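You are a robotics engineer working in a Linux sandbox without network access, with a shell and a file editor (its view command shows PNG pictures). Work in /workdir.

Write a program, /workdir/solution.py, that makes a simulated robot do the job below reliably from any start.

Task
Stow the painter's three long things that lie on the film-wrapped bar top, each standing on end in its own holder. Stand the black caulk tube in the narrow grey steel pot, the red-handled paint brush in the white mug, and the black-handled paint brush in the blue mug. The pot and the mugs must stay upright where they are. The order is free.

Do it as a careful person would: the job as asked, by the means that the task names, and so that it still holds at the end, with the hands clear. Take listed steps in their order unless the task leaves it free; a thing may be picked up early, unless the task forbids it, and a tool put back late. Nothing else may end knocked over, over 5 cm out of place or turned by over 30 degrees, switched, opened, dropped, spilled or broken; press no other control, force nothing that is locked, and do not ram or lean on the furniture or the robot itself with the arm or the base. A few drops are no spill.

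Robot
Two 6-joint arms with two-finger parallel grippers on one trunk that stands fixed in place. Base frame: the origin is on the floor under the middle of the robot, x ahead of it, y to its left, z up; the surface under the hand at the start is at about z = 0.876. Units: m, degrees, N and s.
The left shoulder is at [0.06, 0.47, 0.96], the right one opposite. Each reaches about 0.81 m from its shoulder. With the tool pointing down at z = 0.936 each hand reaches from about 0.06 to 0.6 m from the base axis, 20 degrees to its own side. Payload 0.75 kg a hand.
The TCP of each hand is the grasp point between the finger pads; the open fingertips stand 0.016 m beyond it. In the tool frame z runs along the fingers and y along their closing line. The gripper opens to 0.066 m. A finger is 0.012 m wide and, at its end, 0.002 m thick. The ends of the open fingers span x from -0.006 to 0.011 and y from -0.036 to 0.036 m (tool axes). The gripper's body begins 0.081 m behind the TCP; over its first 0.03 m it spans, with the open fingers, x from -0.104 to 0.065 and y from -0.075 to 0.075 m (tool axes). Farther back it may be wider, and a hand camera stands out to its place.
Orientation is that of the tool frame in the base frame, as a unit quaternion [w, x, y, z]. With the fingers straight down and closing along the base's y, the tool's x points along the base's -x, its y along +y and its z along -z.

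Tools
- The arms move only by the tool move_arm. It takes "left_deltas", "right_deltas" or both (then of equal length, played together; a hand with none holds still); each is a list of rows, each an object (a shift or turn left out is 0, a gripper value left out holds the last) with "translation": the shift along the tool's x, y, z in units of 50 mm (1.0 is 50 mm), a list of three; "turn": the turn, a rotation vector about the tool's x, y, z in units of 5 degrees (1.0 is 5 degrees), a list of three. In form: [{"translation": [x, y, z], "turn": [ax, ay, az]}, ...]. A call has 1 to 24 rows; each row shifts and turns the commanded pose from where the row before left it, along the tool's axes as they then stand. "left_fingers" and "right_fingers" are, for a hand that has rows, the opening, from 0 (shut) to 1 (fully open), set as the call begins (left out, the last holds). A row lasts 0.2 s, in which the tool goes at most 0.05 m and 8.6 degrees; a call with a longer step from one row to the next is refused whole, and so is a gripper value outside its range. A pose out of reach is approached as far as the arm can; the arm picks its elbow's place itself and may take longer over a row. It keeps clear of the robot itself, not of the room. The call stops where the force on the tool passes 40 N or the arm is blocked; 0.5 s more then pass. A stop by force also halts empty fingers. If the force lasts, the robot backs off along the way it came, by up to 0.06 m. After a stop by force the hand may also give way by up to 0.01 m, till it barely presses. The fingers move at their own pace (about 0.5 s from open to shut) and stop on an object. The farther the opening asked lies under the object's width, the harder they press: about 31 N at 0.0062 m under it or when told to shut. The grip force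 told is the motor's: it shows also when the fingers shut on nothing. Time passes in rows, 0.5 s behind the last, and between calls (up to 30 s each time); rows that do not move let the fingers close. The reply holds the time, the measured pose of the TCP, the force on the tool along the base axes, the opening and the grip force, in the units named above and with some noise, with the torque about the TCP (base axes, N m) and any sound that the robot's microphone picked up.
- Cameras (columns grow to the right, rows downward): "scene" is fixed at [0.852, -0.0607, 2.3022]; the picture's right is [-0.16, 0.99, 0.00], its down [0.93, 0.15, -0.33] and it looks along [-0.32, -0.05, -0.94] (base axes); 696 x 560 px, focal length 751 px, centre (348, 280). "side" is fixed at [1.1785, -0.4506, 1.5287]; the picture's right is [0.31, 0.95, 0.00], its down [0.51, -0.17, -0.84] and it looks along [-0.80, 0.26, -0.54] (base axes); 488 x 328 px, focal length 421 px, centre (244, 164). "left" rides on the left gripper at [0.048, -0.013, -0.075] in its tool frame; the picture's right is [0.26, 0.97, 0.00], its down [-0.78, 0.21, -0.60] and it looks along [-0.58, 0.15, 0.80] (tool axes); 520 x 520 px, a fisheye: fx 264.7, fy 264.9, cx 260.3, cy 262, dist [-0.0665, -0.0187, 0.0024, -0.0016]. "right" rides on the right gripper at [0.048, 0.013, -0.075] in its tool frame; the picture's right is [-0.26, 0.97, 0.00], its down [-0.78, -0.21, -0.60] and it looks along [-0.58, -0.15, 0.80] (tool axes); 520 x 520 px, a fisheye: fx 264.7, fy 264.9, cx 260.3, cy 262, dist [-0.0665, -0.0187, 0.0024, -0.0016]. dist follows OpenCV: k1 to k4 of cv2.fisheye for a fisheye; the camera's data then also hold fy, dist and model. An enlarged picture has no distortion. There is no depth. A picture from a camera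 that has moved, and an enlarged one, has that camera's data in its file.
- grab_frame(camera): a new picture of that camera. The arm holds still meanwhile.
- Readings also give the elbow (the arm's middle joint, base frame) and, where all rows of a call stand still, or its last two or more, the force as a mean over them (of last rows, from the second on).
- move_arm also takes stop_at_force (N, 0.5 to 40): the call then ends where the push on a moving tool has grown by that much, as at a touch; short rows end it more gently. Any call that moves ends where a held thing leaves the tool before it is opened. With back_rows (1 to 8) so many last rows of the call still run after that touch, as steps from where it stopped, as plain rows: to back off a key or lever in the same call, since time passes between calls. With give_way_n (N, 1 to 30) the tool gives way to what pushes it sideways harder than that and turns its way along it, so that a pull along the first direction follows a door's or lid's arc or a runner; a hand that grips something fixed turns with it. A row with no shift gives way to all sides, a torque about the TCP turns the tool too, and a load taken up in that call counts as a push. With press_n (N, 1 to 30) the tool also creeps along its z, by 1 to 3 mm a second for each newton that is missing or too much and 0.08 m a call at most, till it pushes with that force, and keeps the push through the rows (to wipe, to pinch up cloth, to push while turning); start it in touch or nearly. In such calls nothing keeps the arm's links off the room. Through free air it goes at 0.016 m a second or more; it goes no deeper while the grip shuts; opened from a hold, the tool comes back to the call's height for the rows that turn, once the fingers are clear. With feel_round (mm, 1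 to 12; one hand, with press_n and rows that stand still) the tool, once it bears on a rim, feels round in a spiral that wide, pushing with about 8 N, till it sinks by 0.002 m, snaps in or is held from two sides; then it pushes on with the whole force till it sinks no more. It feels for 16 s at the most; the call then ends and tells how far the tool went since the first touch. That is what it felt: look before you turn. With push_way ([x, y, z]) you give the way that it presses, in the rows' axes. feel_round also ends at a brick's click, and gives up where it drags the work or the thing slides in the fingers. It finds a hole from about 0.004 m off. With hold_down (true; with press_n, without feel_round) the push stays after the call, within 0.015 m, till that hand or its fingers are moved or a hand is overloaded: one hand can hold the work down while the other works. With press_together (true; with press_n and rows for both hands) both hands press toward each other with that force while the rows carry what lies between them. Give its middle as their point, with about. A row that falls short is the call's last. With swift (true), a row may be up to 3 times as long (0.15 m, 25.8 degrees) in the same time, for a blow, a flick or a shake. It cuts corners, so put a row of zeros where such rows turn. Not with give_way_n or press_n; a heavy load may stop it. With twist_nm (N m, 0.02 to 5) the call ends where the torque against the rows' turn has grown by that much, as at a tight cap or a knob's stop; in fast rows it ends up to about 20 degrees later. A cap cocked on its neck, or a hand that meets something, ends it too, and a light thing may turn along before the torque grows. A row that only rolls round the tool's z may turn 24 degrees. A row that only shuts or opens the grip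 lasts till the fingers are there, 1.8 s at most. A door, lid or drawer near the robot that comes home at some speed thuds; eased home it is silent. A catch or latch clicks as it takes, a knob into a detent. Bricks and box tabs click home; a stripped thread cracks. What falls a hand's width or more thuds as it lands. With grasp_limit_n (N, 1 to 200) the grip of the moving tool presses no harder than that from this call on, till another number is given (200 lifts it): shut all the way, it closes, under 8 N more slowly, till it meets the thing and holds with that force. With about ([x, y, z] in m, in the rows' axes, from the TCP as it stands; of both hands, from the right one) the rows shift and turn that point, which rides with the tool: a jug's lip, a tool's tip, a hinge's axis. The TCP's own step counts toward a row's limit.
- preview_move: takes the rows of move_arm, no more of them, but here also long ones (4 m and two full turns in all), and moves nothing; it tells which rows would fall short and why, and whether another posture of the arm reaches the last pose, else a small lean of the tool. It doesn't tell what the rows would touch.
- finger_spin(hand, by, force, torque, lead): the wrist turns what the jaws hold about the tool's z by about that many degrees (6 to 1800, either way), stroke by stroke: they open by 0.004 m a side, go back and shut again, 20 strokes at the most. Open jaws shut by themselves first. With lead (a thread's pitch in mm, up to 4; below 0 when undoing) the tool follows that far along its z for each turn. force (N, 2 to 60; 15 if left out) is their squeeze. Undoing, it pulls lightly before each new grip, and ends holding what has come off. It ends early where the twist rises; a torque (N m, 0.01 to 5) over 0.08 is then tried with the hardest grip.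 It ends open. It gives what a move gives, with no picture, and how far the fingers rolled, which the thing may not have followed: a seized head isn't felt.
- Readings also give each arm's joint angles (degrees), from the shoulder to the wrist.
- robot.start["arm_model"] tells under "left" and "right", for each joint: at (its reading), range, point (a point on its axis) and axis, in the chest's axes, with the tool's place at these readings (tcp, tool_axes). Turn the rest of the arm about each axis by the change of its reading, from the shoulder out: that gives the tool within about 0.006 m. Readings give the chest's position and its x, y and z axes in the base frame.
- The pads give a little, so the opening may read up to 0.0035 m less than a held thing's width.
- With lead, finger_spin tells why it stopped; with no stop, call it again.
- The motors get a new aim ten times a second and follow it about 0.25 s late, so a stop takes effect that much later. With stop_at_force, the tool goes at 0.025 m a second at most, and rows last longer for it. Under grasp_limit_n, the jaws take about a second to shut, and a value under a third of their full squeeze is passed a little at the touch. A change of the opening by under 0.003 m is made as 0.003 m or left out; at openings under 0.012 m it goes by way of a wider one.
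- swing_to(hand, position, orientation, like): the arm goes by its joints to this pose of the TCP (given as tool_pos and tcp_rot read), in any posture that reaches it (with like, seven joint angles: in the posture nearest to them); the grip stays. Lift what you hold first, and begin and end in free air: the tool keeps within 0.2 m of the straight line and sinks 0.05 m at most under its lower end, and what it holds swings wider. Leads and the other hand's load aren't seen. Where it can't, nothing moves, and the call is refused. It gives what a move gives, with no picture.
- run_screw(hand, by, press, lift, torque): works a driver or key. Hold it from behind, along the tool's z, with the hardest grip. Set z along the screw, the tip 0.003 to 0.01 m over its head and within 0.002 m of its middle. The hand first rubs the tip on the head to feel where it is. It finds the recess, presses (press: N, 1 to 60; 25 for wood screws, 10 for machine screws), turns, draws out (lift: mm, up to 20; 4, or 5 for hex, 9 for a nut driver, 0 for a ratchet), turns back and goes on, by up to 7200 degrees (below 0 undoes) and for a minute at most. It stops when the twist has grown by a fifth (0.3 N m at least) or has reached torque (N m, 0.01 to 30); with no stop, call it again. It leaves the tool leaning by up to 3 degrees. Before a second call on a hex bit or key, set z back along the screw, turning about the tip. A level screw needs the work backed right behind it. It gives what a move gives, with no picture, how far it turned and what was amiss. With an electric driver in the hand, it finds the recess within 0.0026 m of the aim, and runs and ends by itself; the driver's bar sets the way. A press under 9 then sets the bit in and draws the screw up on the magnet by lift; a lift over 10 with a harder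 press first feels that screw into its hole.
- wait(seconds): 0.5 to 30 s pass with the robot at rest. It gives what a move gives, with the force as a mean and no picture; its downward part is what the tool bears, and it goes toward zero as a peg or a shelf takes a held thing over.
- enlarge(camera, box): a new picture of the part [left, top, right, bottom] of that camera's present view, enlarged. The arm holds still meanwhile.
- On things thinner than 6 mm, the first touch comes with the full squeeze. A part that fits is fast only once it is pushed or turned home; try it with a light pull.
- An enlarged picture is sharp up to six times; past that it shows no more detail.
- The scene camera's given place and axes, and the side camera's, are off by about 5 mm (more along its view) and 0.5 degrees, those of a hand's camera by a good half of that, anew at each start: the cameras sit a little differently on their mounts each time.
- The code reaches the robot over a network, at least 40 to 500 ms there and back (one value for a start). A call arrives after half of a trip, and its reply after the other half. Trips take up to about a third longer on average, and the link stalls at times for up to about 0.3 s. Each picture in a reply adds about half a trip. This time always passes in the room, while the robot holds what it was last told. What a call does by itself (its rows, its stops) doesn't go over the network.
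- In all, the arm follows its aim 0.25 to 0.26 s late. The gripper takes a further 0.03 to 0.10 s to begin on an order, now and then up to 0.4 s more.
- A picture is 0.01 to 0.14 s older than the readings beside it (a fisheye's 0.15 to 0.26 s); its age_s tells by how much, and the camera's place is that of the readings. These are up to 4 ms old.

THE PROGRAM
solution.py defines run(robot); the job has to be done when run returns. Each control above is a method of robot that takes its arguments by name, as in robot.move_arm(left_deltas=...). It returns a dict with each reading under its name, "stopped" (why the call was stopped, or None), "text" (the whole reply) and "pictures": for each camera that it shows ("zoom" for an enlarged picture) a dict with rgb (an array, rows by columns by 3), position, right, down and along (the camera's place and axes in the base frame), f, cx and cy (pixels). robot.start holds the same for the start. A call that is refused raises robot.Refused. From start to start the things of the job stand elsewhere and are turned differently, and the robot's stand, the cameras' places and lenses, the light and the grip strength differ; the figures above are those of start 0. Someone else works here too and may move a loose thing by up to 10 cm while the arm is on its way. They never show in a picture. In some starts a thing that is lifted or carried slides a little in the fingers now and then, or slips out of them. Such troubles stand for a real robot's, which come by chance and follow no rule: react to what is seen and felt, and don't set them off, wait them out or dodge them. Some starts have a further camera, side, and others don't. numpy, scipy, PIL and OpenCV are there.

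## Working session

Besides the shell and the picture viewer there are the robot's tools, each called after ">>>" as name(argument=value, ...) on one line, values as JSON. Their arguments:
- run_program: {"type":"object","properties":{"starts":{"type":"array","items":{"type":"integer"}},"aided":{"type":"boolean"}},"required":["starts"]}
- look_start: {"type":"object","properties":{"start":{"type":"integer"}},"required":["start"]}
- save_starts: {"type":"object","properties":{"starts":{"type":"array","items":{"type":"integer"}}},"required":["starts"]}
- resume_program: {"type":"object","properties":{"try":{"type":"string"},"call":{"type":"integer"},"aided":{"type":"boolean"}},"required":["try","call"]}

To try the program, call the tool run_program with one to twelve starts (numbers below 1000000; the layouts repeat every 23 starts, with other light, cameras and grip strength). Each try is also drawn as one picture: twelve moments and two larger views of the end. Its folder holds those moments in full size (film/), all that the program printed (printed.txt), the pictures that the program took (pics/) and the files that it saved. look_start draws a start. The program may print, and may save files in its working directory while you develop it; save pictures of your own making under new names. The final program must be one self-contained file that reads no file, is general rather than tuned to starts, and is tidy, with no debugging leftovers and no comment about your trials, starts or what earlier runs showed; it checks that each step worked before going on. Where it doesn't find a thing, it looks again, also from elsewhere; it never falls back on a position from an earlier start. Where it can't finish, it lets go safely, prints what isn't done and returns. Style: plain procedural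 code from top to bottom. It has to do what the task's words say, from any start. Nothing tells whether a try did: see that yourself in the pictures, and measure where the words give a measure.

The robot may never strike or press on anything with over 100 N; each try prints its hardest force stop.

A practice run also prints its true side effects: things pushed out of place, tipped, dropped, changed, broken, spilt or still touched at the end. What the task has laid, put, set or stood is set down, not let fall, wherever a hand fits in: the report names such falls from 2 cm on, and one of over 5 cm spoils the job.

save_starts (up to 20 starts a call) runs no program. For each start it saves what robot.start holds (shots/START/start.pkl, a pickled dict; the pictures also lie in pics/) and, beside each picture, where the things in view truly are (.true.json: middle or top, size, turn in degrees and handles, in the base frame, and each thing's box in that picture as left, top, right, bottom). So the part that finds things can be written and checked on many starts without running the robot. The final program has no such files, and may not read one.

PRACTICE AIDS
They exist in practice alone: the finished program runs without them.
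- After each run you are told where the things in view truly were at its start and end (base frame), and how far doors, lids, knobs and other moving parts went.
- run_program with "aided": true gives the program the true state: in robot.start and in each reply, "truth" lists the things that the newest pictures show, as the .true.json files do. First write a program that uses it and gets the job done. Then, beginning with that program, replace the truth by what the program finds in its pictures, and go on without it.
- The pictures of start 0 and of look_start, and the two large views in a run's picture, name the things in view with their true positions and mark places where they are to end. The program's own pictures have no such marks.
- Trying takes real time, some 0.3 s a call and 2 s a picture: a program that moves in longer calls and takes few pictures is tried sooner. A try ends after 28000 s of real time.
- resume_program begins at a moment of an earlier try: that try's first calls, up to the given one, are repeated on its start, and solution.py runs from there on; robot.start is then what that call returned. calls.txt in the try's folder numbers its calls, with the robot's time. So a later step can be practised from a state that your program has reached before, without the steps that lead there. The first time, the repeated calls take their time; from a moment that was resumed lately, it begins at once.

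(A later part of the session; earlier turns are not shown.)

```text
    in_place (0.129, 0.2) True n 18 median 0.25 mm
    SIGHT 0.90 holder [594.,174.,982.] ax[0.001,-0.017,1.] moved [0.7,0.2,-0.5] foot in holder [-7.7,0.1,117.8] ax [0.181,-0.022,0.983]
    CREEP short 2.1 Fz 4 z 1107.3
  #202 picture left
    in_place (0.129, 0.2) True n 18 median 0.20 mm
    SIGHT 0.89 holder [597.,174.,981.] ax[-0.,-0.017,1.] moved [2.3,0.9,-0.6] foot in holder [-11.1,1.8,67.7] ax [0.194,-0.031,0.981]
    CREEP short 11.6 Fz 13 z 1043.9
    EASE z 1044.1 Fz 2
  #215 t313 left rows 4 {'left_fingers': 1} pos [611.7,167.9,1044.2] F [-4.,5.,-2.] w 0.0660  
  #218 picture left
    near blue 0.84 [598.,177.,978.] ax[-0.032,-0.02,0.999]
    STAND black thing 0.61 foot [-23.5,5.,6.5] lean 32
  #221 picture scene
    bar tube 0.24 [478.,-638.,903.] ax[-0.308,-0.951,-0.009]
    bar red 0.36 [520.,477.,892.] ax[0.482,0.867,-0.126]
    bar black 0.26 [556.,422.,892.] ax[-0.725,0.688,-0.035]
Done: the caulk tube in the steel pot.
Done: the black-handled brush in the blue mug.
Done: the red-handled brush in the white mug.
END latex caulk tube [0.465, -0.351, 1.02] tilt 0 [0.88, 1.16]
END sash brush [0.516, 0.425, 0.983] tilt 59 [0.883, 1.083]
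END paint brush [0.628, 0.154, 0.992] tilt 61 [0.891, 1.093]
END stirrer pot [0.464, -0.35, 0.926] tilt 0 [0.876, 0.976]

start 115: the program ran to its end; ended at 255 s after 189 calls; force stops 0; side effects: none; picture: runs/025_start115/film.png
truly, at the start (base frame, m): latex caulk tube middle [0.49, -0.341, 0.903], turned 90.0 degrees; stick pot top [0.508, -0.557, 0.88], turned 69.0 degrees; sash brush middle [0.441, 0.05, 0.895], turned -180.0 degrees; mug top [0.388, 0.3, 0.883], turned -117.0 degrees; paint brush middle [0.439, -0.03, 0.895], turned -180.0 degrees; mug top [0.6, -0.04, 0.892], turned 0.0 degrees; mug middle [0.38, 0.284, 0.923], turned -117.0 degrees; mug middle [0.617, -0.04, 0.933], turned 0.0 degrees; stirrer pot middle [0.508, -0.557, 0.926], turned 69.0 degrees
truly, at the end (base frame, m): latex caulk tube middle [0.509, -0.559, 1.02], turned -73.0 degrees; stick pot top [0.508, -0.557, 0.88], turned 69.0 degrees; sash brush middle [0.415, 0.317, 0.983], turned 33.0 degrees; mug top [0.388, 0.3, 0.883], turned -116.0 degrees; paint brush middle [0.625, -0.027, 0.992], turned 24.0 degrees; mug top [0.6, -0.04, 0.892], turned 0.0 degrees; mug middle [0.38, 0.284, 0.923], turned -116.0 degrees
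5 right rows 4 {'right_fingers': 1} pos [607.,-35.8,1034.4] F [-5.,-5.,3.] w 0.0660  
  #132 picture right
    near blue 0.69 [609.,-43.,990.] ax[-0.118,0.052,0.992]
    STAND black thing 0.71 foot [-22.1,-10.2,8.9] lean 32
  #135 picture scene
    bar tube 0.15 [737.,55.,903.] ax[0.865,-0.501,0.01]
    bar black 0.39 [695.,92.,892.] ax[-0.83,0.557,-0.023]
PLAN red cost 0.33 left tilt 15 at 0.152 way 1
  #137 picture scene
  #138 picture left
    near red 0.71 [395.,45.,890.] ax[-1.,0.008,0.023]
  #141 picture left
    near red 0.45 [399.,48.,887.] ax[-1.,0.005,-0.002]
  #144 picture left
    near red 0.35 [400.,49.,889.] ax[-1.,0.,-0.002]
    offset [-6.4,-7.7,0.]
    CREEP short 9.8 Fz 19 z 902.0
    EASE z 902.3 Fz 7
  #154 t206 left rows 4 {'left_fingers': 0} pos [395.5,46.2,901.7] F [-3.,1.,7.] w 0.0372  
  #157 picture scene
  #160 picture left
    held red True 0.79/0.79 tcp in thing [13.2,2.6,156.1] tilt 18.4 side 0.5 foot [386.7,297.2,1023.5] ax [0.102,0.111,0.989]
  #161 picture scene
  #162 picture left
    near white 0.73 [377.,302.,979.] ax[-0.01,0.125,0.992]
  #164 picture left
    near white 0.57 [377.,300.,973.] ax[0.056,0.02,0.998]
    CREEP short 2.3 Fz 5 z 1150.4
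  #169 picture left
    in_place (0.129, 0.2) True n 21 median 0.47 mm
    SIGHT 0.67 holder [379.,300.,971.] ax[0.051,0.024,0.998] moved [2.3,-0.3,-3.7] foot in holder [-8.1,-4.1,119.6] ax [0.16,0.108,0.981]
    CREEP short -1.4 Fz 6 z 1094.4
  #175 picture left
    in_place (0.129, 0.2) True n 20 median 0.26 mm
    SIGHT 0.60 holder [380.,302.,970.] ax[0.05,0.024,0.998] moved [-1.7,1.2,-1.1] foot in holder [-5.2,-6.9,64.7] ax [0.155,0.113,0.981]
    CREEP short 11.2 Fz 16 z 1033.7
    EASE z 1033.7 Fz 3
  #185 t243 left rows 4 {'left_fingers': 1} pos [395.5,309.9,1029.3] F [-3.,3.,0.] w 0.0660  
  #187 picture left
    near white 0.57 [376.,305.,969.] ax[0.024,0.006,1.]
    STAND red thing 0.86 foot [-21.3,-15.1,7.2] lean 33
  #189 picture scene
    bar tube 0.15 [736.,54.,903.] ax[0.865,-0.501,0.013]
    bar black 0.40 [693.,92.,892.] ax[-0.827,0.561,-0.039]
    bar red 0.49 [444.,369.,892.] ax[0.697,0.716,-0.046]
Done: the caulk tube in the steel pot.
Done: the black-handled brush in the blue mug.
Done: the red-handled brush in the white mug.
END latex caulk tube [0.509, -0.559, 1.02] tilt 0 [0.88, 1.16]
END sash brush [0.415, 0.317, 0.983] tilt 60 [0.883, 1.083]
END paint brush [0.625, -0.027, 0.992] tilt 61 [0.891, 1.093]
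END mug [0.38, 0.284, 0.923] tilt 0 [0.876, 0.971]

start 116: the program ran to its end; ended at 373 s after 212 calls; force stops 0; side effects: none; picture: runs/025_start116/film.png
truly, at the start (base frame, m): latex caulk tube middle [0.49, -0.241, 0.903], turned 90.0 degrees; stick pot top [0.63, -0.401, 0.88], turned -83.0 degrees; sash brush middle [0.441, 0.15, 0.895], turned -180.0 degrees; mug top [0.49, 0.308, 0.883], turned 0.0 degrees; paint brush middle [0.439, 0.07, 0.895], turned -180.0 degrees; mug top [0.6, 0.06, 0.892], turned 0.0 degrees; mug middle [0.508, 0.308, 0.923], turned 0.0 degrees; mug middle [0.617, 0.06, 0.933], turned 0.0 degrees
truly, at the end (base frame, m): latex caulk tube middle [0.631, -0.402, 1.02], turned -92.0 degrees; stick pot top [0.63, -0.401, 0.88], turned -83.0 degrees; sash brush middle [0.517, 0.324, 0.983], turned 33.0 degrees; mug top [0.49, 0.307, 0.883], turned 0.0 degrees; paint brush middle [0.627, 0.051, 0.992], turned -17.0 degrees; mug top [0.599, 0.06, 0.892], turned 0.0 degrees; mug middle [0.508, 0.307, 0.923], turned 0.0 degrees
ene
    bar tube 0.30 [754.,-611.,903.] ax[-0.006,-0.961,0.277]
    bar black 0.44 [699.,250.,892.] ax[-0.771,0.636,0.006]
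PLAN red cost 0.30 left tilt 15 at 0.152 way 1
  #152 picture scene
  #153 picture left
    near red 0.70 [387.,131.,894.] ax[-0.997,0.074,0.008]
  #156 picture left
    near red 0.41 [392.,137.,891.] ax[-0.998,0.066,-0.011]
  #159 picture left
    near red 0.33 [392.,140.,894.] ax[-0.998,0.059,-0.001]
    offset [-8.6,-3.6,0.]
    CREEP short 9.5 Fz 18 z 907.3
    EASE z 907.3 Fz 9
  #168 t296 left rows 4 {'left_fingers': 0} pos [388.4,137.9,905.7] F [2.,-3.,11.] w 0.0371  
  #171 picture scene
  #175 picture left
    held red True 0.86/0.86 tcp in thing [4.6,-0.5,149.5] tilt 1.2 side 0.6 foot [436.2,293.5,1041.] ax [0.404,0.081,0.911]
Setback: the red-handled brush moved in the fingers.
  #176 picture scene
  #178 picture left
    held red True 0.86/0.86 tcp in thing [4.7,-0.2,149.8] tilt 1.4 side 0.4 foot [480.,297.3,1023.4] ax [0.157,0.098,0.983]
  #179 picture scene
  #180 picture left
    near white 0.75 [458.,311.,968.] ax[0.026,0.083,0.996]
  #183 picture left
    near white 0.73 [456.,309.,963.] ax[0.095,0.008,0.995]
    CREEP short -2.1 Fz 5 z 1127.0
  #189 picture left
    in_place (0.129, 0.2) True n 19 median 0.31 mm
    SIGHT 0.75 holder [460.,308.,966.] ax[0.096,0.011,0.995] moved [1.8,-1.2,0.4] foot in holder [-6.3,-2.8,110.] ax [0.158,0.098,0.983]
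    CREEP short -2.2 Fz 5 z 1079.6
  #194 picture left
    in_place (0.129, 0.2) True n 19 median 0.41 mm
    SIGHT 0.74 holder [462.,311.,965.] ax[0.097,0.014,0.995] moved [-2.2,1.9,-1.5] foot in holder [-5.6,-6.6,64.2] ax [0.164,0.098,0.982]
    CREEP short 7.6 Fz 18 z 1016.2
    EASE z 1016.6 Fz 3
  #208 t358 left rows 4 {'left_fingers': 1} pos [486.3,321.3,1013.3] F [3.,-2.,3.] w 0.0661  
  #210 picture left
    near white 0.63 [464.,311.,952.] ax[0.101,-0.009,0.995]
    STAND red thing 0.83 foot [-14.,-10.6,2.9] lean 31
  #212 picture scene
    bar tube 0.30 [753.,-613.,903.] ax[0.006,-0.96,0.279]
    bar black 0.44 [696.,249.,892.] ax[-0.77,0.638,0.007]
    bar red 0.44 [537.,379.,892.] ax[0.669,0.743,0.008]
Done: the caulk tube in the steel pot.
Done: the black-handled brush in the blue mug.
Done: the red-handled brush in the white mug.
END latex caulk tube [0.631, -0.402, 1.02] tilt 0 [0.88, 1.16]
END sash brush [0.517, 0.324, 0.983] tilt 59 [0.883, 1.083]
END paint brush [0.627, 0.051, 0.992] tilt 61 [0.891, 1.093]
END mug [0.508, 0.307, 0.923] tilt 0 [0.876, 0.971]

start 117: the program ran to its end; ended at 265 s after 189 calls; force stops 0; side effects: none; picture: runs/025_start117/film.png
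truly, at the start (base frame, m): latex caulk tube middle [0.49, -0.241, 0.903], turned 90.0 degrees; stick pot top [0.666, -0.391, 0.88], turned 124.0 degrees; sash brush middle [0.442, 0.15, 0.895], turned 180.0 degrees; mug top [0.49, 0.307, 0.883], turned 0.0 degrees; paint brush middle [0.439, 0.07, 0.895], turned -180.0 degrees; mug top [0.6, 0.06, 0.892], turned 0.0 degrees; mug middle [0.508, 0.307, 0.923], turned 0.0 degrees; mug middle [0.617, 0.06, 0.933], turned 0.0 degrees
truly, at the end (base frame, m): latex caulk tube middle [0.667, -0.393, 1.02], turned -51.0 degrees; stick pot top [0.666, -0.391, 0.88], turned 124.0 degrees; sash brush middle [0.52, 0.317, 0.983], turned 16.0 degrees; mug top [0.49, 0.308, 0.883], turned 0.0 degrees; paint brush middle [0.628, 0.058, 0.992], turned -4.0 degrees; mug top [0.6, 0.06, 0.892], turned 0.0 degrees; mug middle [0.508, 0.307, 0.923], turned 0.0 degrees

  #125 t167 left rows 4 {'left_fingers': 1} pos [597.9,49.6,1045.4] F [-4.,4.,-2.] w 0.0660  
  #128 picture left
    near blue 0.73 [591.,45.,990.] ax[-0.085,0.03,0.996]
    STAND black thing 0.66 foot [-21.9,0.3,7.7] lean 32
  #131 picture scene
    bar tube 0.17 [713.,336.,903.] ax[-0.009,1.,0.026]
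    bar black 0.28 [671.,198.,892.] ax[-0.963,0.208,0.173]
PLAN red cost 0.29 left tilt 15 at 0.152 way 1
  #134 picture scene
  #135 picture left
    near red 0.70 [408.,152.,892.] ax[-0.998,-0.009,-0.055]
  #138 picture left
    near red 0.71 [405.,150.,894.] ax[-1.,-0.004,-0.018]
  #140 picture left
    near red 0.58 [404.,150.,894.] ax[-1.,-0.001,-0.02]
    offset [-1.4,2.4,0.]
    CREEP short 5.3 Fz 19 z 902.7
    EASE z 902.9 Fz 7
  #151 t210 left rows 4 {'left_fingers': 0} pos [399.9,148.5,902.7] F [-3.,4.,8.] w 0.0371  
  #154 picture scene
  #157 picture left
    held red True 0.86/0.86 tcp in thing [8.,-0.2,149.9] tilt 11.8 side 0.3 foot [464.5,297.2,1026.5] ax [0.248,0.068,0.966]
  #158 picture scene
  #159 picture left
    near white 0.76 [497.,301.,989.] ax[0.011,0.078,0.997]
    near white 0.83 [497.,300.,986.] ax[-0.045,0.005,0.999]
    CREEP short -2.3 Fz 6 z 1152.9
  #165 picture left
    in_place (0.129, 0.2) True n 19 median 0.27 mm
    SIGHT 0.74 holder [495.,297.,985.] ax[-0.044,0.005,0.999] moved [0.5,-2.6,-0.8] foot in holder [-9.2,0.3,113.5] ax [0.187,0.041,0.981]
    CREEP short 2.2 Fz 5 z 1106.6
  #170 picture left
    in_place (0.129, 0.2) True n 19 median 0.26 mm
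    SIGHT 0.69 holder [493.,296.,984.] ax[-0.043,0.007,0.999] moved [0.1,-1.2,-1.5] foot in holder [-9.3,-0.5,68.7] ax [0.187,0.038,0.982]
    CREEP short 10.6 Fz 16 z 1040.9
    EASE z 1041.3 Fz 2
  #184 t251 left rows 4 {'left_fingers': 1} pos [499.3,300.8,1038.4] F [1.,-0.,3.] w 0.0660  
  #186 picture left
    near white 0.72 [492.,294.,988.] ax[-0.078,0.012,0.997]
    STAND red thing 0.87 foot [-21.3,-7.4,5.4] lean 32
  #189 picture scene
    bar tube 0.17 [713.,336.,903.] ax[-0.008,1.,0.026]
    bar black 0.34 [552.,304.,892.] ax[0.965,0.261,-0.014]
    bar red 0.39 [554.,334.,892.] ax[0.905,0.424,-0.045]
Done: the caulk tube in the steel pot.
Done: the black-handled brush in the blue mug.
Done: the red-handled brush in the white mug.
END latex caulk tube [0.667, -0.393, 1.02] tilt 0 [0.88, 1.16]
END sash brush [0.52, 0.317, 0.983] tilt 59 [0.883, 1.083]
END paint brush [0.628, 0.058, 0.992] tilt 61 [0.891, 1.094]
END mug [0.508, 0.307, 0.923] tilt 0 [0.876, 0.971]

start 118: the program ran to its end; ended at 257 s after 192 calls; force stops 0; side effects: none; picture: runs/025_start118/film.png
truly, at the start (base frame, m): latex caulk tube middle [0.49, -0.241, 0.903], turned 90.0 degrees; stick pot top [0.479, -0.451, 0.88], turned -73.0 degrees; sash brush middle [0.441, 0.15, 0.895], turned -180.0 degrees; mug top [0.49, 0.308, 0.883], turned 0.0 degrees; paint brush middle [0.439, 0.07, 0.895], turned -180.0 degrees; mug top [0.6, 0.06, 0.892], turned 0.0 degrees; stirrer pot middle [0.479, -0.451, 0.926], turned -73.0 degrees; mug middle [0.508, 0.308, 0.923], turned 0.0 degrees; mug middle [0.617, 0.06, 0.933], turned 0.0 degrees
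truly, at the end (base frame, m): latex caulk tube middle [0.48, -0.451, 1.02], turned -64.0 degrees; stick pot top [0.479, -0.451, 0.88], turned -73.0 degrees; sash brush middle [0.521, 0.311, 0.983], turned 8.0 degrees; mug top [0.49, 0.307, 0.883], turned 0.0 degrees; paint brush middle [0.626, 0.049, 0.992], turned -22.0 degrees; mug top [0.6, 0.06, 0.892], turned 0.0 degrees; mug middle [0.508, 0.307, 0.923], turned 0.0 degrees
 {'left_fingers': 1} pos [616.6,74.2,1037.1] F [-11.,11.,1.] w 0.0659  
  #132 picture left
    near blue 0.75 [613.,85.,986.] ax[-0.074,-0.034,0.997]
    STAND black thing 0.60 foot [-21.,6.4,6.] lean 33
  #135 picture scene
    bar tube 0.30 [792.,25.,903.] ax[0.994,0.059,-0.094]
    bar black 0.43 [694.,188.,892.] ax[-0.74,0.673,-0.003]
PLAN red cost 0.29 left tilt 15 at 0.152 way 1
  #138 picture scene
  #139 picture left
    near red 0.69 [403.,165.,886.] ax[-0.999,0.042,0.021]
  #142 picture left
    near red 0.59 [403.,163.,889.] ax[-0.998,0.038,0.045]
  #144 picture left
    near red 0.51 [404.,162.,889.] ax[-0.998,0.038,0.047]
    offset [-0.2,-1.9,0.]
    CREEP short 8.8 Fz 20 z 901.3
    EASE z 901.3 Fz 8
  #155 t204 left rows 4 {'left_fingers': 0} pos [401.6,164.1,901.5] F [-5.,6.,11.] w 0.0374  
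  #158 picture scene
  #161 picture left
    held red True 0.86/0.86 tcp in thing [9.3,0.6,154.1] tilt 16.3 side 1.8 foot [479.5,315.5,1025.] ax [0.163,0.037,0.986]
  #162 picture scene
  #163 picture left
    near white 0.85 [491.,331.,974.] ax[0.016,0.042,0.999]
  #165 picture left
    near white 0.68 [490.,330.,972.] ax[0.041,-0.046,0.998]
    CREEP short -3.6 Fz 7 z 1140.8
  #172 picture left
    in_place (0.129, 0.2) True n 18 median 0.28 mm
    SIGHT 0.70 holder [491.,328.,974.] ax[0.04,-0.048,0.998] moved [-0.,-0.4,-0.3] foot in holder [-8.1,-0.4,110.] ax [0.19,0.034,0.981]
    CREEP short -0.2 Fz 6 z 1095.7
  #177 picture left
    in_place (0.129, 0.2) True n 18 median 0.43 mm
    SIGHT 0.70 holder [494.,327.,974.] ax[0.036,-0.05,0.998] moved [1.4,1.,0.5] foot in holder [-9.4,-2.4,64.2] ax [0.189,0.043,0.981]
    CREEP short 14.5 Fz 16 z 1038.6
    EASE z 1038.2 Fz 3
  #188 t243 left rows 4 {'left_fingers': 1} pos [510.2,322.8,1034.7] F [0.,2.,4.] w 0.0659  
  #190 picture left
    near white 0.73 [494.,330.,975.] ax[-0.002,-0.058,0.998]
    STAND red thing 0.89 foot [-27.6,-4.3,8.3] lean 34
  #192 picture scene
    bar tube 0.14 [744.,-601.,903.] ax[-0.015,-0.987,0.16]
    bar black 0.49 [562.,394.,893.] ax[-0.644,0.764,0.038]
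    bar red 0.52 [554.,389.,892.] ax[0.766,0.643,-0.012]
Done: the caulk tube in the steel pot.
Done: the black-handled brush in the blue mug.
Done: the red-handled brush in the white mug.
END latex caulk tube [0.48, -0.451, 1.02] tilt 0 [0.88, 1.16]
END sash brush [0.521, 0.311, 0.983] tilt 59 [0.883, 1.083]
END paint brush [0.626, 0.049, 0.992] tilt 61 [0.891, 1.093]
END mug [0.508, 0.307, 0.923] tilt 0 [0.876, 0.971]

start 119: the program ran to its end; ended at 279 s after 210 calls; force stops 0; side effects: none; picture: runs/025_start119/film.png
truly, at the start (base frame, m): latex caulk tube middle [0.49, -0.141, 0.903], turned 90.0 degrees; stick pot top [0.543, -0.235, 0.88], turned 0.0 degrees; sash brush middle [0.442, 0.25, 0.895], turned 180.0 degrees; paint brush middle [0.439, 0.17, 0.895], turned -180.0 degrees; mug top [0.6, 0.16, 0.892], turned 0.0 degrees; mug middle [0.508, 0.407, 0.923], turned 0.0 degrees; mug middle [0.617, 0.16, 0.933], turned 0.0 degrees
truly, at the end (base frame, m): latex caulk tube middle [0.544, -0.236, 1.02], turned -45.0 degrees; stick pot top [0.543, -0.235, 0.88], turned 0.0 degrees; sash brush middle [0.513, 0.429, 0.983], turned 43.0 degrees; mug top [0.49, 0.407, 0.883], turned 0.0 degrees; paint brush middle [0.566, 0.163, 0.991], turned 176.0 degrees; mug top [0.6, 0.16, 0.892], turned 0.0 degrees; mug middle [0.508, 0.407, 0.923], turned 0.0 degrees
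 picture scene
    bar tube 0.30 [362.,-461.,903.] ax[-1.,-0.005,-0.025]
    bar black 0.48 [708.,359.,892.] ax[-0.649,0.76,-0.015]
PLAN red cost 0.32 left tilt 15 at 0.152 way 1
  #155 picture scene
  #156 picture left
    near red 0.73 [408.,235.,894.] ax[-0.999,0.003,-0.034]
  #159 picture left
    near red 0.54 [407.,236.,891.] ax[-0.997,0.006,-0.073]
  #161 picture left
    near red 0.42 [405.,237.,890.] ax[-0.997,0.011,-0.071]
    offset [-13.3,-8.7,0.]
    CREEP short 14.4 Fz 19 z 908.4
    EASE z 908.6 Fz 8
  #170 t224 left rows 4 {'left_fingers': 0} pos [401.5,234.7,907.6] F [1.,-2.,12.] w 0.0371  
  #173 picture scene
  #177 picture left
    held red True 0.86/0.86 tcp in thing [11.4,3.3,145.1] tilt -3.4 side 1.4 foot [450.2,375.4,1045.5] ax [0.387,0.293,0.874]
Setback: the red-handled brush moved in the fingers.
  #178 picture scene
  #180 picture left
    held red True 0.84/0.84 tcp in thing [12.,3.1,144.8] tilt -3.0 side 1.5 foot [489.9,397.4,1026.9] ax [0.133,0.125,0.983]
  #181 picture scene
  #182 picture left
    near white 0.88 [491.,397.,977.] ax[-0.03,0.022,0.999]
    near white 0.75 [490.,396.,978.] ax[-0.027,0.019,0.999]
    CREEP short 0.3 Fz 2 z 1143.1
  #187 picture left
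    in_place (0.129, 0.2) True n 19 median 0.35 mm
    SIGHT 0.70 holder [489.,395.,976.] ax[-0.031,0.018,0.999] moved [-0.5,-1.2,-2.2] foot in holder [-4.4,-4.8,117.3] ax [0.141,0.125,0.982]
    CREEP short -2.8 Fz 7 z 1088.0
  #193 picture left
    in_place (0.129, 0.2) True n 19 median 0.34 mm
    SIGHT 0.64 holder [486.,395.,975.] ax[-0.028,0.021,0.999] moved [-1.2,-0.5,-1.4] foot in holder [-5.,-4.8,63.5] ax [0.144,0.116,0.983]
    CREEP short 5.1 Fz 14 z 1021.8
    EASE z 1022.5 Fz 1
  #206 t266 left rows 4 {'left_fingers': 1} pos [489.6,401.,1018.4] F [6.,-4.,0.] w 0.0661  
  #208 picture left
    near white 0.56 [486.,391.,967.] ax[-0.032,0.031,0.999]
    STAND red thing 0.79 foot [-18.,-14.5,7.6] lean 34
  #210 picture scene
    bar tube 0.30 [362.,-463.,903.] ax[-1.,-0.006,-0.024]
    bar black 0.48 [708.,357.,892.] ax[-0.65,0.76,-0.014]
    bar red 0.53 [550.,499.,892.] ax[0.578,0.816,0.029]
Done: the caulk tube in the steel pot.
Done: the black-handled brush in the blue mug.
Done: the red-handled brush in the white mug.
END latex caulk tube [0.544, -0.236, 1.02] tilt 0 [0.88, 1.16]
END sash brush [0.513, 0.429, 0.983] tilt 59 [0.883, 1.083]
END paint brush [0.566, 0.163, 0.991] tilt 122 [0.892, 1.089]
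END mug [0.508, 0.407, 0.923] tilt 0 [0.876, 0.971]
```

```bash
cd /workdir/work; wc -l main.py; sed -n 1,450p main.py
```

```text
1349 main.py
"""Stand the caulk tube and the two paint brushes on end in their holders.

The scene camera finds things and holders. A thing is gripped across its middle with the hand's
camera on the side of its upper end, so that, once it is upright, that camera looks down along
it into the holder. Gripping and inserting are steered by that camera.

Poses are 4 x 4 matrices. A thing's own frame has its origin at the end it will stand on, z along
its length, y across its width and x through its thickness. Lengths are in metres.
"""
import itertools
from types import SimpleNamespace

import cv2
import numpy as np
from scipy.spatial.transform import Rotation

EX, EY, EZ = np.eye(3)
CIRCLE = np.array([[np.cos(a), np.sin(a), 0] for a in np.radians(np.arange(0, 360, 22.5))])
inv = np.linalg.inv

# ---------------------------------------------------------------- the job

TOP = 0.876
KINDS = ('blue', 'white', 'pot', 'tube', 'red', 'black')
HOME = {'tube': 'pot', 'black': 'blue', 'red': 'white'}
NAME = {'tube': 'caulk tube', 'black': 'black-handled brush', 'red': 'red-handled brush',
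        'pot': 'steel pot', 'blue': 'blue mug', 'white': 'white mug'}
LENGTH = {'tube': 0.280, 'black': 0.222, 'red': 0.222, 'pot': 0.100, 'blue': 0.095, 'white': 0.095, 'broom': 0.45}
RADIUS = {'tube': 0.0235, 'black': 0.019, 'red': 0.019, 'pot': 0.030, 'blue': 0.039, 'white': 0.039, 'broom': 0.014}
BORE = {'pot': 0.0273, 'blue': 0.0355, 'white': 0.0355}
FLOOR = {'pot': 0.004, 'blue': 0.007, 'white': 0.007}
# Where along a thing the fingers go (the tube's point of balance, a brush's ferrule), and how far beyond
# the TCP its axis then lies.
GRIP_AT = {'tube': 0.118, 'black': 0.149, 'red': 0.149}
GRIP_DEPTH = {'tube': 0.001, 'black': 0.012, 'red': 0.012}
# Where the fingers may go instead, just to move it out of a tight spot.
SPARE_AT = {'tube': (0.118, 0.07, 0.165), 'black': (0.149, 0.061, 0.19), 'red': (0.149, 0.061, 0.19)}
# The point on its axis by which a thing is placed: grip point, rim, or lower end of the broom's grip.
KEY = {**GRIP_AT, **{holder: LENGTH[holder] for holder in BORE}, 'broom': 0.1}
# The middle of the tube's yellow ring, and the end of its barrel.
RING, SHOULDER = 0.183, 0.215
# Each body as cylinders along its z axis: from, to, radius, offset along x.
BRUSH = ((0, 0.125, 0.012, 0), (0.125, 0.222, 0.02, 0))
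MUG = ((0, 0.095, 0.039, 0), (0.015, 0.085, 0.024, 0.052))
BODY = {'tube': ((0, SHOULDER, 0.024, 0), (SHOULDER, 0.28, 0.007, 0)), 'black': BRUSH, 'red': BRUSH,
        'pot': ((0, 0.1, 0.03, 0),), 'blue': MUG, 'white': MUG, 'broom': ((-0.01, 0.5, 0.025, 0),)}
# The corners of a brush's parts: half thickness, half width, place along it.
HANDLE = np.array([[0.004, 0.0065, 0], [0.0055, 0.0115, 0.061], [0.0055, 0.0083, 0.109], [0.006, 0.018, 0.135]])
FERRULE = np.array([[0.007, 0.0187, 0.138], [0.007, 0.0187, 0.164]])
BRISTLES = np.array([[0.006, 0.018, 0.168], [0.005, 0.019, 0.22]])

# ---------------------------------------------------------------- the robot

SIDE = {'left': -1, 'right': 1}
UPPER_ARM, FOREARM, WRIST, ELBOW_OFFSET = 0.3059, 0.300, 0.1997, np.radians(11.31)
# Joint ranges used; the wrist stays bent one way, clear of its singular straight posture.
LOW = np.radians([-100, -50, 22, -173, 14, -173])
HIGH = np.radians([100, 69, 165, 173, 125, 173])
# Balls (x, y, z, radius in the tool frame) that cover half of the open hand.
HALF_HAND = np.array([[0.002, 0.036, 0.008, 0.008], [0.004, 0.042, -0.02, 0.014], [0.008, 0.047, -0.052, 0.024],
                      [0, 0.055, -0.093, 0.03], [0, 0.02, -0.093, 0.033], [0.053, 0.013, -0.083, 0.013]])
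HAND = np.vstack([HALF_HAND, HALF_HAND * [1, -1, 1, 1],
                  [[-0.078, 0, -0.107, 0.034], [0, 0, -0.14, 0.035], [0, 0, -0.2, 0.042]]])
# Corners of a finger (y from its pad) and of the rail, which hide part of the hand camera's view.
FINGER = np.array([[-0.004, 0, 0.017], [0.008, 0, 0.017], [0.008, 0.004, 0.017], [-0.016, 0, -0.075],
                   [0.024, 0, -0.055], [0.032, 0.015, -0.05], [0.032, 0.025, -0.055], [-0.016, 0.03, -0.075]])
RAIL = np.array(list(itertools.product((-0.03, 0.01), (-0.08, 0.08), (-0.074, -0.085))))

# Tilts of the grip (degrees), height of the first look at a thing, height of its foot over the rim
# before it goes in, and how far the hand draws back after letting go.
TILTS, LOOK, HOVER, BACK_OFF = (-5, 5, 15, 25), 0.11, 0.04, 0.11
# On the way in: the foot's height over the rim at each look, and how closely it keeps to the middle till then.
STAGES = {'tube': ((0.03, 0.002), (0.012, 0.0012), (-0.015, 0.0012), (-0.05, 0.002)),
          'black': ((0.02, 0.004), (-0.03, 0.004)), 'red': ((0.02, 0.004), (-0.03, 0.004))}
# The upward force that is more than the joints' friction accounts for.
TOUCH = 12
# The cost of a grip that cannot take a thing to its holder.
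DETOUR = 50
# How often a thing is picked up at the most, how often it is offered to its holder each time, and all steps together.
PICKS, STANDS, STEPS = 9, 6, 60
STILL = {'translation': [0, 0, 0]}


class Setback(Exception):
    """A step did not work out."""


# ---------------------------------------------------------------- poses

def unit(v):
    return v / np.maximum(np.linalg.norm(v, axis=-1, keepdims=True), 1e-12)


def frame(axes=np.eye(3), origin=(0, 0, 0)):
    T = np.zeros(np.broadcast_shapes(np.shape(axes)[:-2], np.shape(origin)[:-1]) + (4, 4))
    T[..., :3, :3], T[..., :3, 3], T[..., 3, 3] = axes, origin, 1
    return T


def shift(vector):
    return frame(origin=vector)


def turn(vector, about=np.zeros(3)):
    R = Rotation.from_rotvec(vector).as_matrix()
    return frame(R, about - R @ about)


def place(T, points):
    return points @ T[:3, :3].T + T[:3, 3]


def spin(axis, angles):
    """Rotation matrices about one axis, for an array of angles."""
    K, angles = np.cross(np.eye(3), axis), np.asarray(angles)[..., None, None]
    return np.eye(3) + np.sin(angles) * K + (1 - np.cos(angles)) * (K @ K)


def difference(a, b):
    """The shift and the rotation vector from pose a to pose b, in the axes of a."""
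    step = inv(a) @ b
    return step[:3, 3], Rotation.from_matrix(step[:3, :3]).as_rotvec()


def turn_between(a, b):
    """The rotation vector that takes direction a to direction b."""
    axis = np.cross(a, b)
    return unit(axis) * np.arctan2(np.linalg.norm(axis), a @ b)


def key_point(kind, pose):
    return place(pose, KEY[kind] * EZ)


def level(kind, standing):
    """The height of the key point of a thing that stands or lies on the crumpled film."""
    return TOP + (0.003 + KEY[kind] if standing else 0.027 if kind == 'tube' else 0.016)


def posed(kind, point, axis, face=EZ):
    """The pose with the key point at point, z along axis and x toward face."""
    y = unit(np.cross(axis, face))
    return frame(np.stack([np.cross(y, axis), y, axis], -1), point - KEY[kind] * axis)


def upright(pose):
    return pose[2, 2] > 0.5


def facing(kind, pose, face):
    """The same thing with x toward face; one that lies is taken to lie level."""
    return posed(kind, key_point(kind, pose), unit(pose[:3, 2] * [1, 1, upright(pose)]), face)


def heading(angle):
    return np.array([np.cos(angle), np.sin(angle), 0])


# ---------------------------------------------------------------- seeing

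# The usual shares of red, green and blue in the gripper and in the bar top.
GRIPPER_TINT, WOOD_TINT = (1.06, 1.015, 0.925), (1.175, 1.015, 0.81)
# The colour step expected across an edge, as weights on (brightness, redness, blueness).
DARK, PALE, GREY, RED = (-1.6, -1.0, 1.8), (1.0, -1.0, 2.6), (0, -2.0, 4.5), (0, 2.2, 0)
BRIGHTER, DARKER, YELLOWER, LESS_YELLOW = (2.2, 0, 0), (-2.2, 0, 0), (0.6, 0, -1.2), (-0.6, 0, 1.2)
DULL, YELLOW, SHEEN, ANY = (-1.0, -1.5, 3.0), (1.5, 0, -1.2), (7, 0, 0), (0, 0, 0)
# Lowest and highest (brightness, redness, blueness) of a colour, and the stretches of each thing that have it.
COLOUR = {'dark': ((0, -1, -0.25), (0.85, 0.2, 0.3)), 'pale': ((0.75, -1, -0.19), (2, 0.15, 0.2)),
          'red': ((0, 0.3, -2), (2, 2, 0)), 'yellow': ((0.5, -1, -2), (2, 0.35, -0.36)),
          'brown': ((0.5, 0, -0.6), (1.7, 0.35, -0.2)), 'blue': ((0, -2, 0.17), (2, 0.1, 3)),
          'grey': ((0, -1, -0.19), (1.3, 0.15, 0.2)), 'lit': ((0.6, -1, -2), (2, 0.35, -0.05)),
          'steel': ((0.25, -1, -0.32), (2, 0.15, 0.2)), 'tan': ((0.15, 0.08, -0.6), (1.7, 0.35, -0.2)),
          'dim': ((0, -2, -2), (0.62, 2, 2))}
STRETCHES = {'tube': ((0.02, 0.17, 'dark'), (0.181, 0.185, 'yellow'), (0.203, 0.213, 'pale')),
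             'black': ((0.02, 0.12, 'grey'), (0.14, 0.16, 'pale'), (0.175, 0.215, 'brown')),
             'red': ((0.02, 0.12, 'red'), (0.14, 0.16, 'pale'), (0.175, 0.215, 'brown')),
             'broom': ((0.01, 0.09, 'grey'), (0.11, 0.25, 'lit'))}
# What becomes of a brush's colours once it is upright and turned from the light.
SHADED = {'pale': 'steel', 'brown': 'tan'}
# The likeness from which on a thing counts as found.
SURE = 0.52
# How far from a rough or a close guess edges are sought, round by round.
COARSE, FINE = (0.012, 0.008, 0.005, 0.003, 0.002), (0.003, 0.002, 0.001)


def project(view, points):
    d = points - view['position']
    x, y, z = d @ view['right'], d @ view['down'], d @ view['along']
    if 'dist' in view:
        r = np.maximum(np.hypot(x, y), 1e-9)
        angle = np.minimum(np.arctan2(r, z), 1.4)
        scale = angle * np.polyval(np.append(view['dist'][::-1], 1), angle ** 2) / r
    else:
        scale = 1 / np.maximum(z, 0.005)
    return np.stack([view['cx'] - 0.5 + view['f'] * x * scale,
                     view['cy'] - 0.5 + view.get('fy', view['f']) * y * scale], -1)


def sample(image, pixels):
    pixels = pixels.astype(np.float32)
    return cv2.remap(image, pixels[..., 0], pixels[..., 1], cv2.INTER_LINEAR)


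def prepare(picture, gains=1):
    """Add colour features (brightness relative to the wood) and a map of the usable pixels."""
    rgb = cv2.GaussianBlur(np.minimum(picture['rgb'] * gains, 255).astype(np.float32), (0, 0), 0.7)
    light = rgb.mean(-1)
    red = (rgb[..., 0] - rgb[..., 1]) / (light + 15)
    blue = (rgb[..., 2] - (rgb[..., 0] + rgb[..., 1]) / 2) / (light + 15)
    wood = (blue < -0.15) & (blue > -0.5)
    usual = np.median(light[wood]) if wood.mean() > 0.02 else 120
    clear = np.ones(light.shape, np.float32)
    if 'dist' in picture:
        v, u = np.indices(light.shape)
        clear[np.hypot(u - picture['cx'], v - picture['cy']) > 0.48 * len(light)] = 0
    features = np.dstack([np.minimum(light / usual, 1.8), red, blue]).astype(np.float32)
    return dict(picture, features=features, clear=clear)


def hiding(view, corners, margin=2):
    """The view without the part that a convex body with these corners covers."""
    clear, middle, t = view['clear'].copy(), corners.mean(0), np.linspace(0, 1, 7)[:, None]
    pairs = np.array(list(itertools.combinations(corners, 2)))
    a, b = pairs[:, :1], pairs[:, 1:]
    fans = np.concatenate([middle + t * (a - middle), a + t * (b - a), b + t * (middle - b)], 1)
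    covered = np.zeros(clear.shape, np.uint8)
    for fan in np.rint(np.clip(project(view, fans), -9000, 9000)).astype(np.int32):
        cv2.fillPoly(covered, [fan], 1)
    clear[cv2.dilate(covered, np.ones((2 * margin + 1,) * 2, np.uint8)) > 0] = 0
    return dict(view, clear=clear)


def hiding_thing(view, kind, pose):
    """The view without the part that this thing covers."""
    if kind in ('red', 'black'):
        parts = [(0, 0.125, 0.007, 0.012), (0.125, LENGTH[kind], 0.008, 0.019)]
    else:
        parts = [(0, SHOULDER if kind == 'tube' else LENGTH[kind], RADIUS[kind], RADIUS[kind])]
    for z0, z1, half_x, half_y in parts:
        corners = np.vstack([CIRCLE * [half_x, half_y, 0] + z * EZ for z in (z0, z1)])
        view = hiding(view, place(pose, corners))
    return view


def straight(a, b, outward, step, count):
    t = (np.arange(count)[:, None] + 0.5) / count
    return [(np.array(a) * (1 - t) + np.array(b) * t, unit(np.subtract(b, a)), outward, step)]


def flanks(eye, z0, z1, r0, r1, step, count):
    """The two outlines of a cone about the z axis."""
    half = np.arccos(min((r0 + r1) / 2 / max(np.hypot(*eye[:2]), 1e-6), 1))
    sides = [heading(np.arctan2(eye[1], eye[0]) + a) for a in (-half, half)]
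    return [straight(r0 * n + z0 * EZ, r1 * n + z1 * EZ, n, step, count)[0] for n in sides]


def arc(eye, z, r, near, outward, step, count):
    """The near or far part of a circle about the z axis; outward is (radial, axial)."""
    half = np.arccos(min(r / max(np.hypot(*eye[:2]), 1e-6), 1))
    spread = np.linspace(-0.85, 0.85, count)
    angles = np.arctan2(eye[1], eye[0]) + (spread * half if near else np.pi + spread * (np.pi - half))
    n = np.array([heading(a) for a in angles])
    return [(r * n + z * EZ, np.cross(EZ, n), outward[0] * n + outward[1] * EZ, step)]


def end_on(kind, eye):
    """Whether this is the tube, seen so steeply from its nozzle's end that only its pale shoulder stands out."""
    return kind == 'tube' and eye[2] - SHOULDER > 2 * np.hypot(*eye[:2])


def on_floor(kind, eye, points):
    """Which of these points on a holder's floor are seen through its mouth, by an eye near enough to tell."""
    crossing = points + (eye - points) * (LENGTH[kind] - FLOOR[kind]) / (eye[2] - FLOOR[kind])
    return (np.hypot(*crossing[:, :2].T) < BORE[kind] - 0.003) & (eye[2] < 0.45)


def front(eye):
    """The way out of that face of a brush, broad or narrow, which the eye sees more of."""
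    return np.sign(eye[1]) * EY if abs(eye[1]) > 2.5 * abs(eye[0]) else np.sign(eye[0]) * EX


def brush_edges(kind, eye, standing):
    """Close by, a glossy black handle may look light. An upright brush is seen against a room of any colour."""
    def across(z, half, behind, outward, step, count):
        middle, aside = z * EZ + front(eye) * half * (-1 if behind else 1), np.cross(EZ, front(eye)) * half
        return straight(middle - 0.85 * aside, middle + 0.85 * aside, outward, step, count)

    handle = RED if kind == 'red' else DULL if standing or np.hypot(*eye[:2]) > 0.3 else GREY
    parts = across(0, (0.004, 0.006, 0), eye[2] < 0, -EZ, handle, 3)
    parts += across(0.135, (0.0075, 0.018, 0), False, EZ, RED if kind == 'red' else DARKER, 5)
    parts += across(0.166, (0.008, 0.0187, 0), False, EZ, GREY, 5)
    if standing:
        parts += across(LENGTH[kind], (0.005, 0.019, 0), eye[2] > LENGTH[kind], EZ, ANY, 7)
    for side in (-1, 1):
        corner = np.array([np.sign(eye[0]) * (-1 if side * eye[1] > 0.015 else 1), side, 1])
        outward = corner * [1, 1, 0]
        for a, b, count in zip(HANDLE * corner, HANDLE[1:] * corner, (6, 5, 3)):
            parts += straight(a, b, outward, handle, count)
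        parts += straight(*FERRULE * corner, outward, ANY if standing else PALE, 5)
        if standing:
            parts += straight(*BRISTLES * corner, outward, ANY, 7)
    return parts


def outline(kind, eye, standing):
    """A thing's edges seen from eye, in its own frame: points, tangents, outward ways, colour steps."""
    r, length = RADIUS[kind], LENGTH[kind]
    if kind in BORE:
        wall, bore = PALE if kind == 'white' else GREY, BORE[kind]
        # From right above, the outer wall is hidden, and a mug's rounded lip shows no inner edge.
        beside = np.hypot(*eye[:2]) > r + 0.012
        parts = arc(eye, length, r, False, (1, 1), wall, 16 if beside or kind == 'pot' else 28)
        if beside or kind == 'pot':
            parts += arc(eye, length, bore, beside, (-1, 0), BRIGHTER, 16)
        if beside:
            parts += arc(eye, 0.002, r, True, (1, -1), wall, 8) + flanks(eye, 0.01, length, r, r, wall, 6)
        if kind == 'pot':
            parts += arc(eye, length, bore, False, (-1, 0), BRIGHTER, 12)
        floor, step = (bore, SHEEN) if kind == 'pot' else (bore - 0.002, DARKER)
        points, tangents, outward, _ = arc(eye, FLOOR[kind], floor, False, (1, 0), step, 16)[0]
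        seen = on_floor(kind, eye, points)
        parts += [(points[seen], tangents[seen], outward[seen], step)]
    elif end_on(kind, eye):
        parts = arc(eye, SHOULDER, r, False, (1, 1), PALE, 18) + arc(eye, 0.2008, r, True, (1, -1), PALE, 12)
    elif kind == 'tube':
        parts = flanks(eye, 0.012, 0.176, r, r, DARK, 14) + flanks(eye, 0.225, 0.277, 0.0068, 0.0032, PALE, 3)
        parts += arc(eye, 0.001, r, eye[2] > 0, (1, -1), PALE, 9)
        for z, step in ((0.0098, BRIGHTER), (0.1797, LESS_YELLOW), (0.1862, YELLOWER), (0.2008, DARKER)):
            parts += arc(eye, z, r, True, (0, 1), step, 7)
    elif kind == 'broom':
        parts = flanks(eye, 0.005, 0.095, r, r, DULL, 10) + flanks(eye, 0.11, 0.25, 0.0115, 0.0115, YELLOW, 8)
        parts += arc(eye, 0, r, eye[2] > 0, (1, -1), DULL, 5) + arc(eye, 0.1, r, True, (0, 1), DARKER, 5)
    else:
        parts = brush_edges(kind, eye, standing)
    return [np.vstack([np.broadcast_to(part[i], part[0].shape) for part in parts]) for i in range(4)]


def drawn(view, kind, pose, mapping):
    """The outline through a mapping to a plane: own points, mapped points, their normals, colour steps."""
    points, tangents, outward, steps = outline(kind, place(inv(pose), view['position']), upright(pose))
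    at, ahead, aside = (mapping(place(pose, points + 1e-4 * d)) for d in (0, tangents, outward))
    normals = unit((ahead - at)[:, ::-1] * [1, -1])
    return points, at, normals * np.sign(((aside - at) * normals).sum(-1, keepdims=True)), steps


def trace(view, kind, pose, span):
    """For each usable outline point, the best edge in the picture within span across it."""
    points, at, normals, steps = drawn(view, kind, pose, lambda X: project(view, X))
    scale = view['f'] / np.linalg.norm(place(pose, points) - view['position'], axis=-1)
    pitch = np.maximum(span * scale, 2.0) / 10
    t = np.arange(-10, 11)
    line = at[:, None] + (pitch[:, None] * t)[..., None] * normals[:, None]
    gap = (np.maximum(1.5, 2 * pitch)[:, None] * normals)[:, None]
    change = sample(view['features'], line - gap) - sample(view['features'], line + gap)
    contrast = np.where(steps.any(-1)[:, None], (change * steps[:, None]).sum(-1), np.abs(change) @ (1.5, 1.5, 2))
    usable = sample(view['clear'], line - gap) * sample(view['clear'], line + gap) > 0.99
    contrast = np.maximum(contrast, 0) * usable
    best = (np.tanh(contrast) * np.exp(-0.5 * (t / 9) ** 2)).argmax(1)
    peak = contrast * (np.abs(t - t[best, None]) <= np.maximum(3, 2 / pitch)[:, None])
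    mass = np.maximum(peak - 0.6 * peak.max(1, keepdims=True), 0) + 1e-9
    offset = (mass * t).sum(1) / mass.sum(1) * pitch
    return {'points': points, 'found': at + offset[:, None] * normals, 'normals': normals, 'scale': scale,
            'offset': offset, 'usable': usable[:, 10], 'strength': np.minimum(peak.max(1), 1) * usable[:, 10]}


def has_colour(view, points, colour):
    """For rows of points: 1 where the picture has this colour, 0 where it has not, NaN where it is hidden."""
    pixels = project(view, points)
    values, (low, high) = sample(view['features'], pixels), COLOUR[colour]
    return np.where(sample(view['clear'], pixels) > 0.99, ((values > low) & (values < high)).all(-1), np.nan)


def colour_share(view, points, colour):
    """The share of the visible points that have this colour, or None if none is visible."""
    hits = has_colour(view, points[None], colour) if len(points) else np.nan
    return np.nanmean(hits) if np.isfinite(hits).any() else None


def edge_match(view, kind, pose):
    """From 0 to 1: how well the picture's edges agree with this thing at this pose."""
    edge = trace(view, kind, pose, 0.002)
    hits = edge['strength'] * np.exp(-0.5 * (edge['offset'] / np.hypot(1.2, 0.0008 * edge['scale'])) ** 2)
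    return hits.sum() / max(edge['usable'].sum(), 0.4 * len(hits))


def likeness(view, kind, pose):
    """From 0 to 1: how well the picture's edges and colours agree with this thing at this pose."""
    score, eye = edge_match(view, kind, pose), place(inv(pose), view['position'])
    if kind in BORE:
        score *= np.exp(-(np.hypot(*pose[:2, 2]) / 0.48) ** 2)
        if kind == 'pot':
            grey = colour_share(view, place(pose, 0.016 * CIRCLE + LENGTH[kind] * EZ), 'grey')
            return score * (1 if grey is None else 0.6 + 0.4 * min(grey / 0.7, 1))
        shell = np.array([r * heading(a) + z * EZ for r, z in ((0.039, 0.03), (0.039, 0.07), (0.055, 0.08))
                          for a in np.radians(np.arange(0, 360, 6))])
        bluish = (colour_share(view, place(pose, shell), 'blue') or 0) > 0.015
        floor = np.vstack([0.015 * CIRCLE, 0.028 * CIRCLE]) + FLOOR[kind] * EZ
        dim = colour_share(view, place(pose, floor[on_floor(kind, eye, floor)]), 'dim')
        return score * (1 if bluish == (kind == 'blue') else 0.6) * (1 if dim is None else 0.6 + 0.4 * dim)
    if end_on(kind, eye):
        return score ** 2 * (colour_share(view, place(pose, 0.016 * CIRCLE + SHOULDER * EZ), 'pale') or 0)
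    face = front(eye) * (0.007, 0.012, 0) if kind in ('red', 'black') else RADIUS[kind] * unit(eye * [1, 1, 0])
    for z0, z1, colour in STRETCHES[kind]:
        points = np.array([face + z * EZ + aside * np.cross(EZ, unit(face))
                           for z in np.linspace(z0, z1, 8) for aside in (-0.004, 0, 0.004)])
        colour = SHADED.get(colour, colour) if kind != 'tube' and upright(pose) else colour
        # At a grazing angle a glossy surface shows the room instead of its own colour.
        share = colour_share(view, place(pose, points[unit(eye - points) @ unit(face) > 0.35]), colour)
        score *= 0.85 if share is None else 0.5 + 0.5 * min(share / 0.7, 1)
    if kind == 'black':
        score *= 1 - (colour_share(view, place(pose, np.outer(np.linspace(0.02, 0.12, 10), EZ)), 'red') or 0)
    return score


def fit(views, kind, guess, freedom, spans, judge=likeness):
    """Pull a pose onto the pictures' edges. freedom: how far it may shift and turn along its own axes."""
    def moved(x):
        x = x * freedom
        return guess @ shift(x[:3]) @ turn(x[3:], KEY[kind] * EZ)

    def misfit(x):
        pose = moved(x)
        at = np.vstack([project(view, place(pose, edge['points'])) for view, edge in zip(views, edges)])
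        return ((at - found) * normals).sum(-1) / np.hypot(1.0, span * scale / 4)

    x = np.zeros(6)
    for span in spans:
        edges = [trace(view, kind, moved(x), span) for view in views]
        found, normals, scale, strength = (np.concatenate([edge[key] for edge in edges])
                                           for key in ('found', 'normals', 'scale', 'strength'))
        for _ in range(3):
            r = misfit(x)
            J = np.stack([(misfit(x + 1e-3 * e) - r) / 1e-3 for e in np.eye(6)], -1)
            weight = strength ** 2 / (1 + r * r)
            x = x - np.linalg.solve(J.T * weight @ J + np.eye(6), J.T @ (weight * r) + x)
    return np.mean([judge(view, kind, moved(x)) for view in views]), moved(x)


def slide(view, kind, centre, half, poses, count, cell=0.004):
    """Slide the poses over a level window about centre. Returns the best places as (score, pose)."""
    n, pad, eye = np.ceil(np.array(half) / cell).astype(int), int(0.2 / cell), view['position']
    gx, gy = np.meshgrid(*[np.arange(-k - pad, k + pad + 1) * cell for k in n], indexing='ij')
    pixels = project(view, centre + np.stack([gx, gy, 0 * gx], -1))
    blur = 0.35 * cell * view['f'] / np.linalg.norm(centre - eye)
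    plan = sample(cv2.GaussianBlur(view['features'], (0, 0), blur), pixels)
    plan[sample(view['clear'], pixels) < 0.99] = np.nan

    def onto_plan(X):
        return (eye + (X - eye) * (centre[2] - eye[2]) / np.minimum(X[:, 2:] - eye[2], -0.01) - centre)[:, :2] / cell
```

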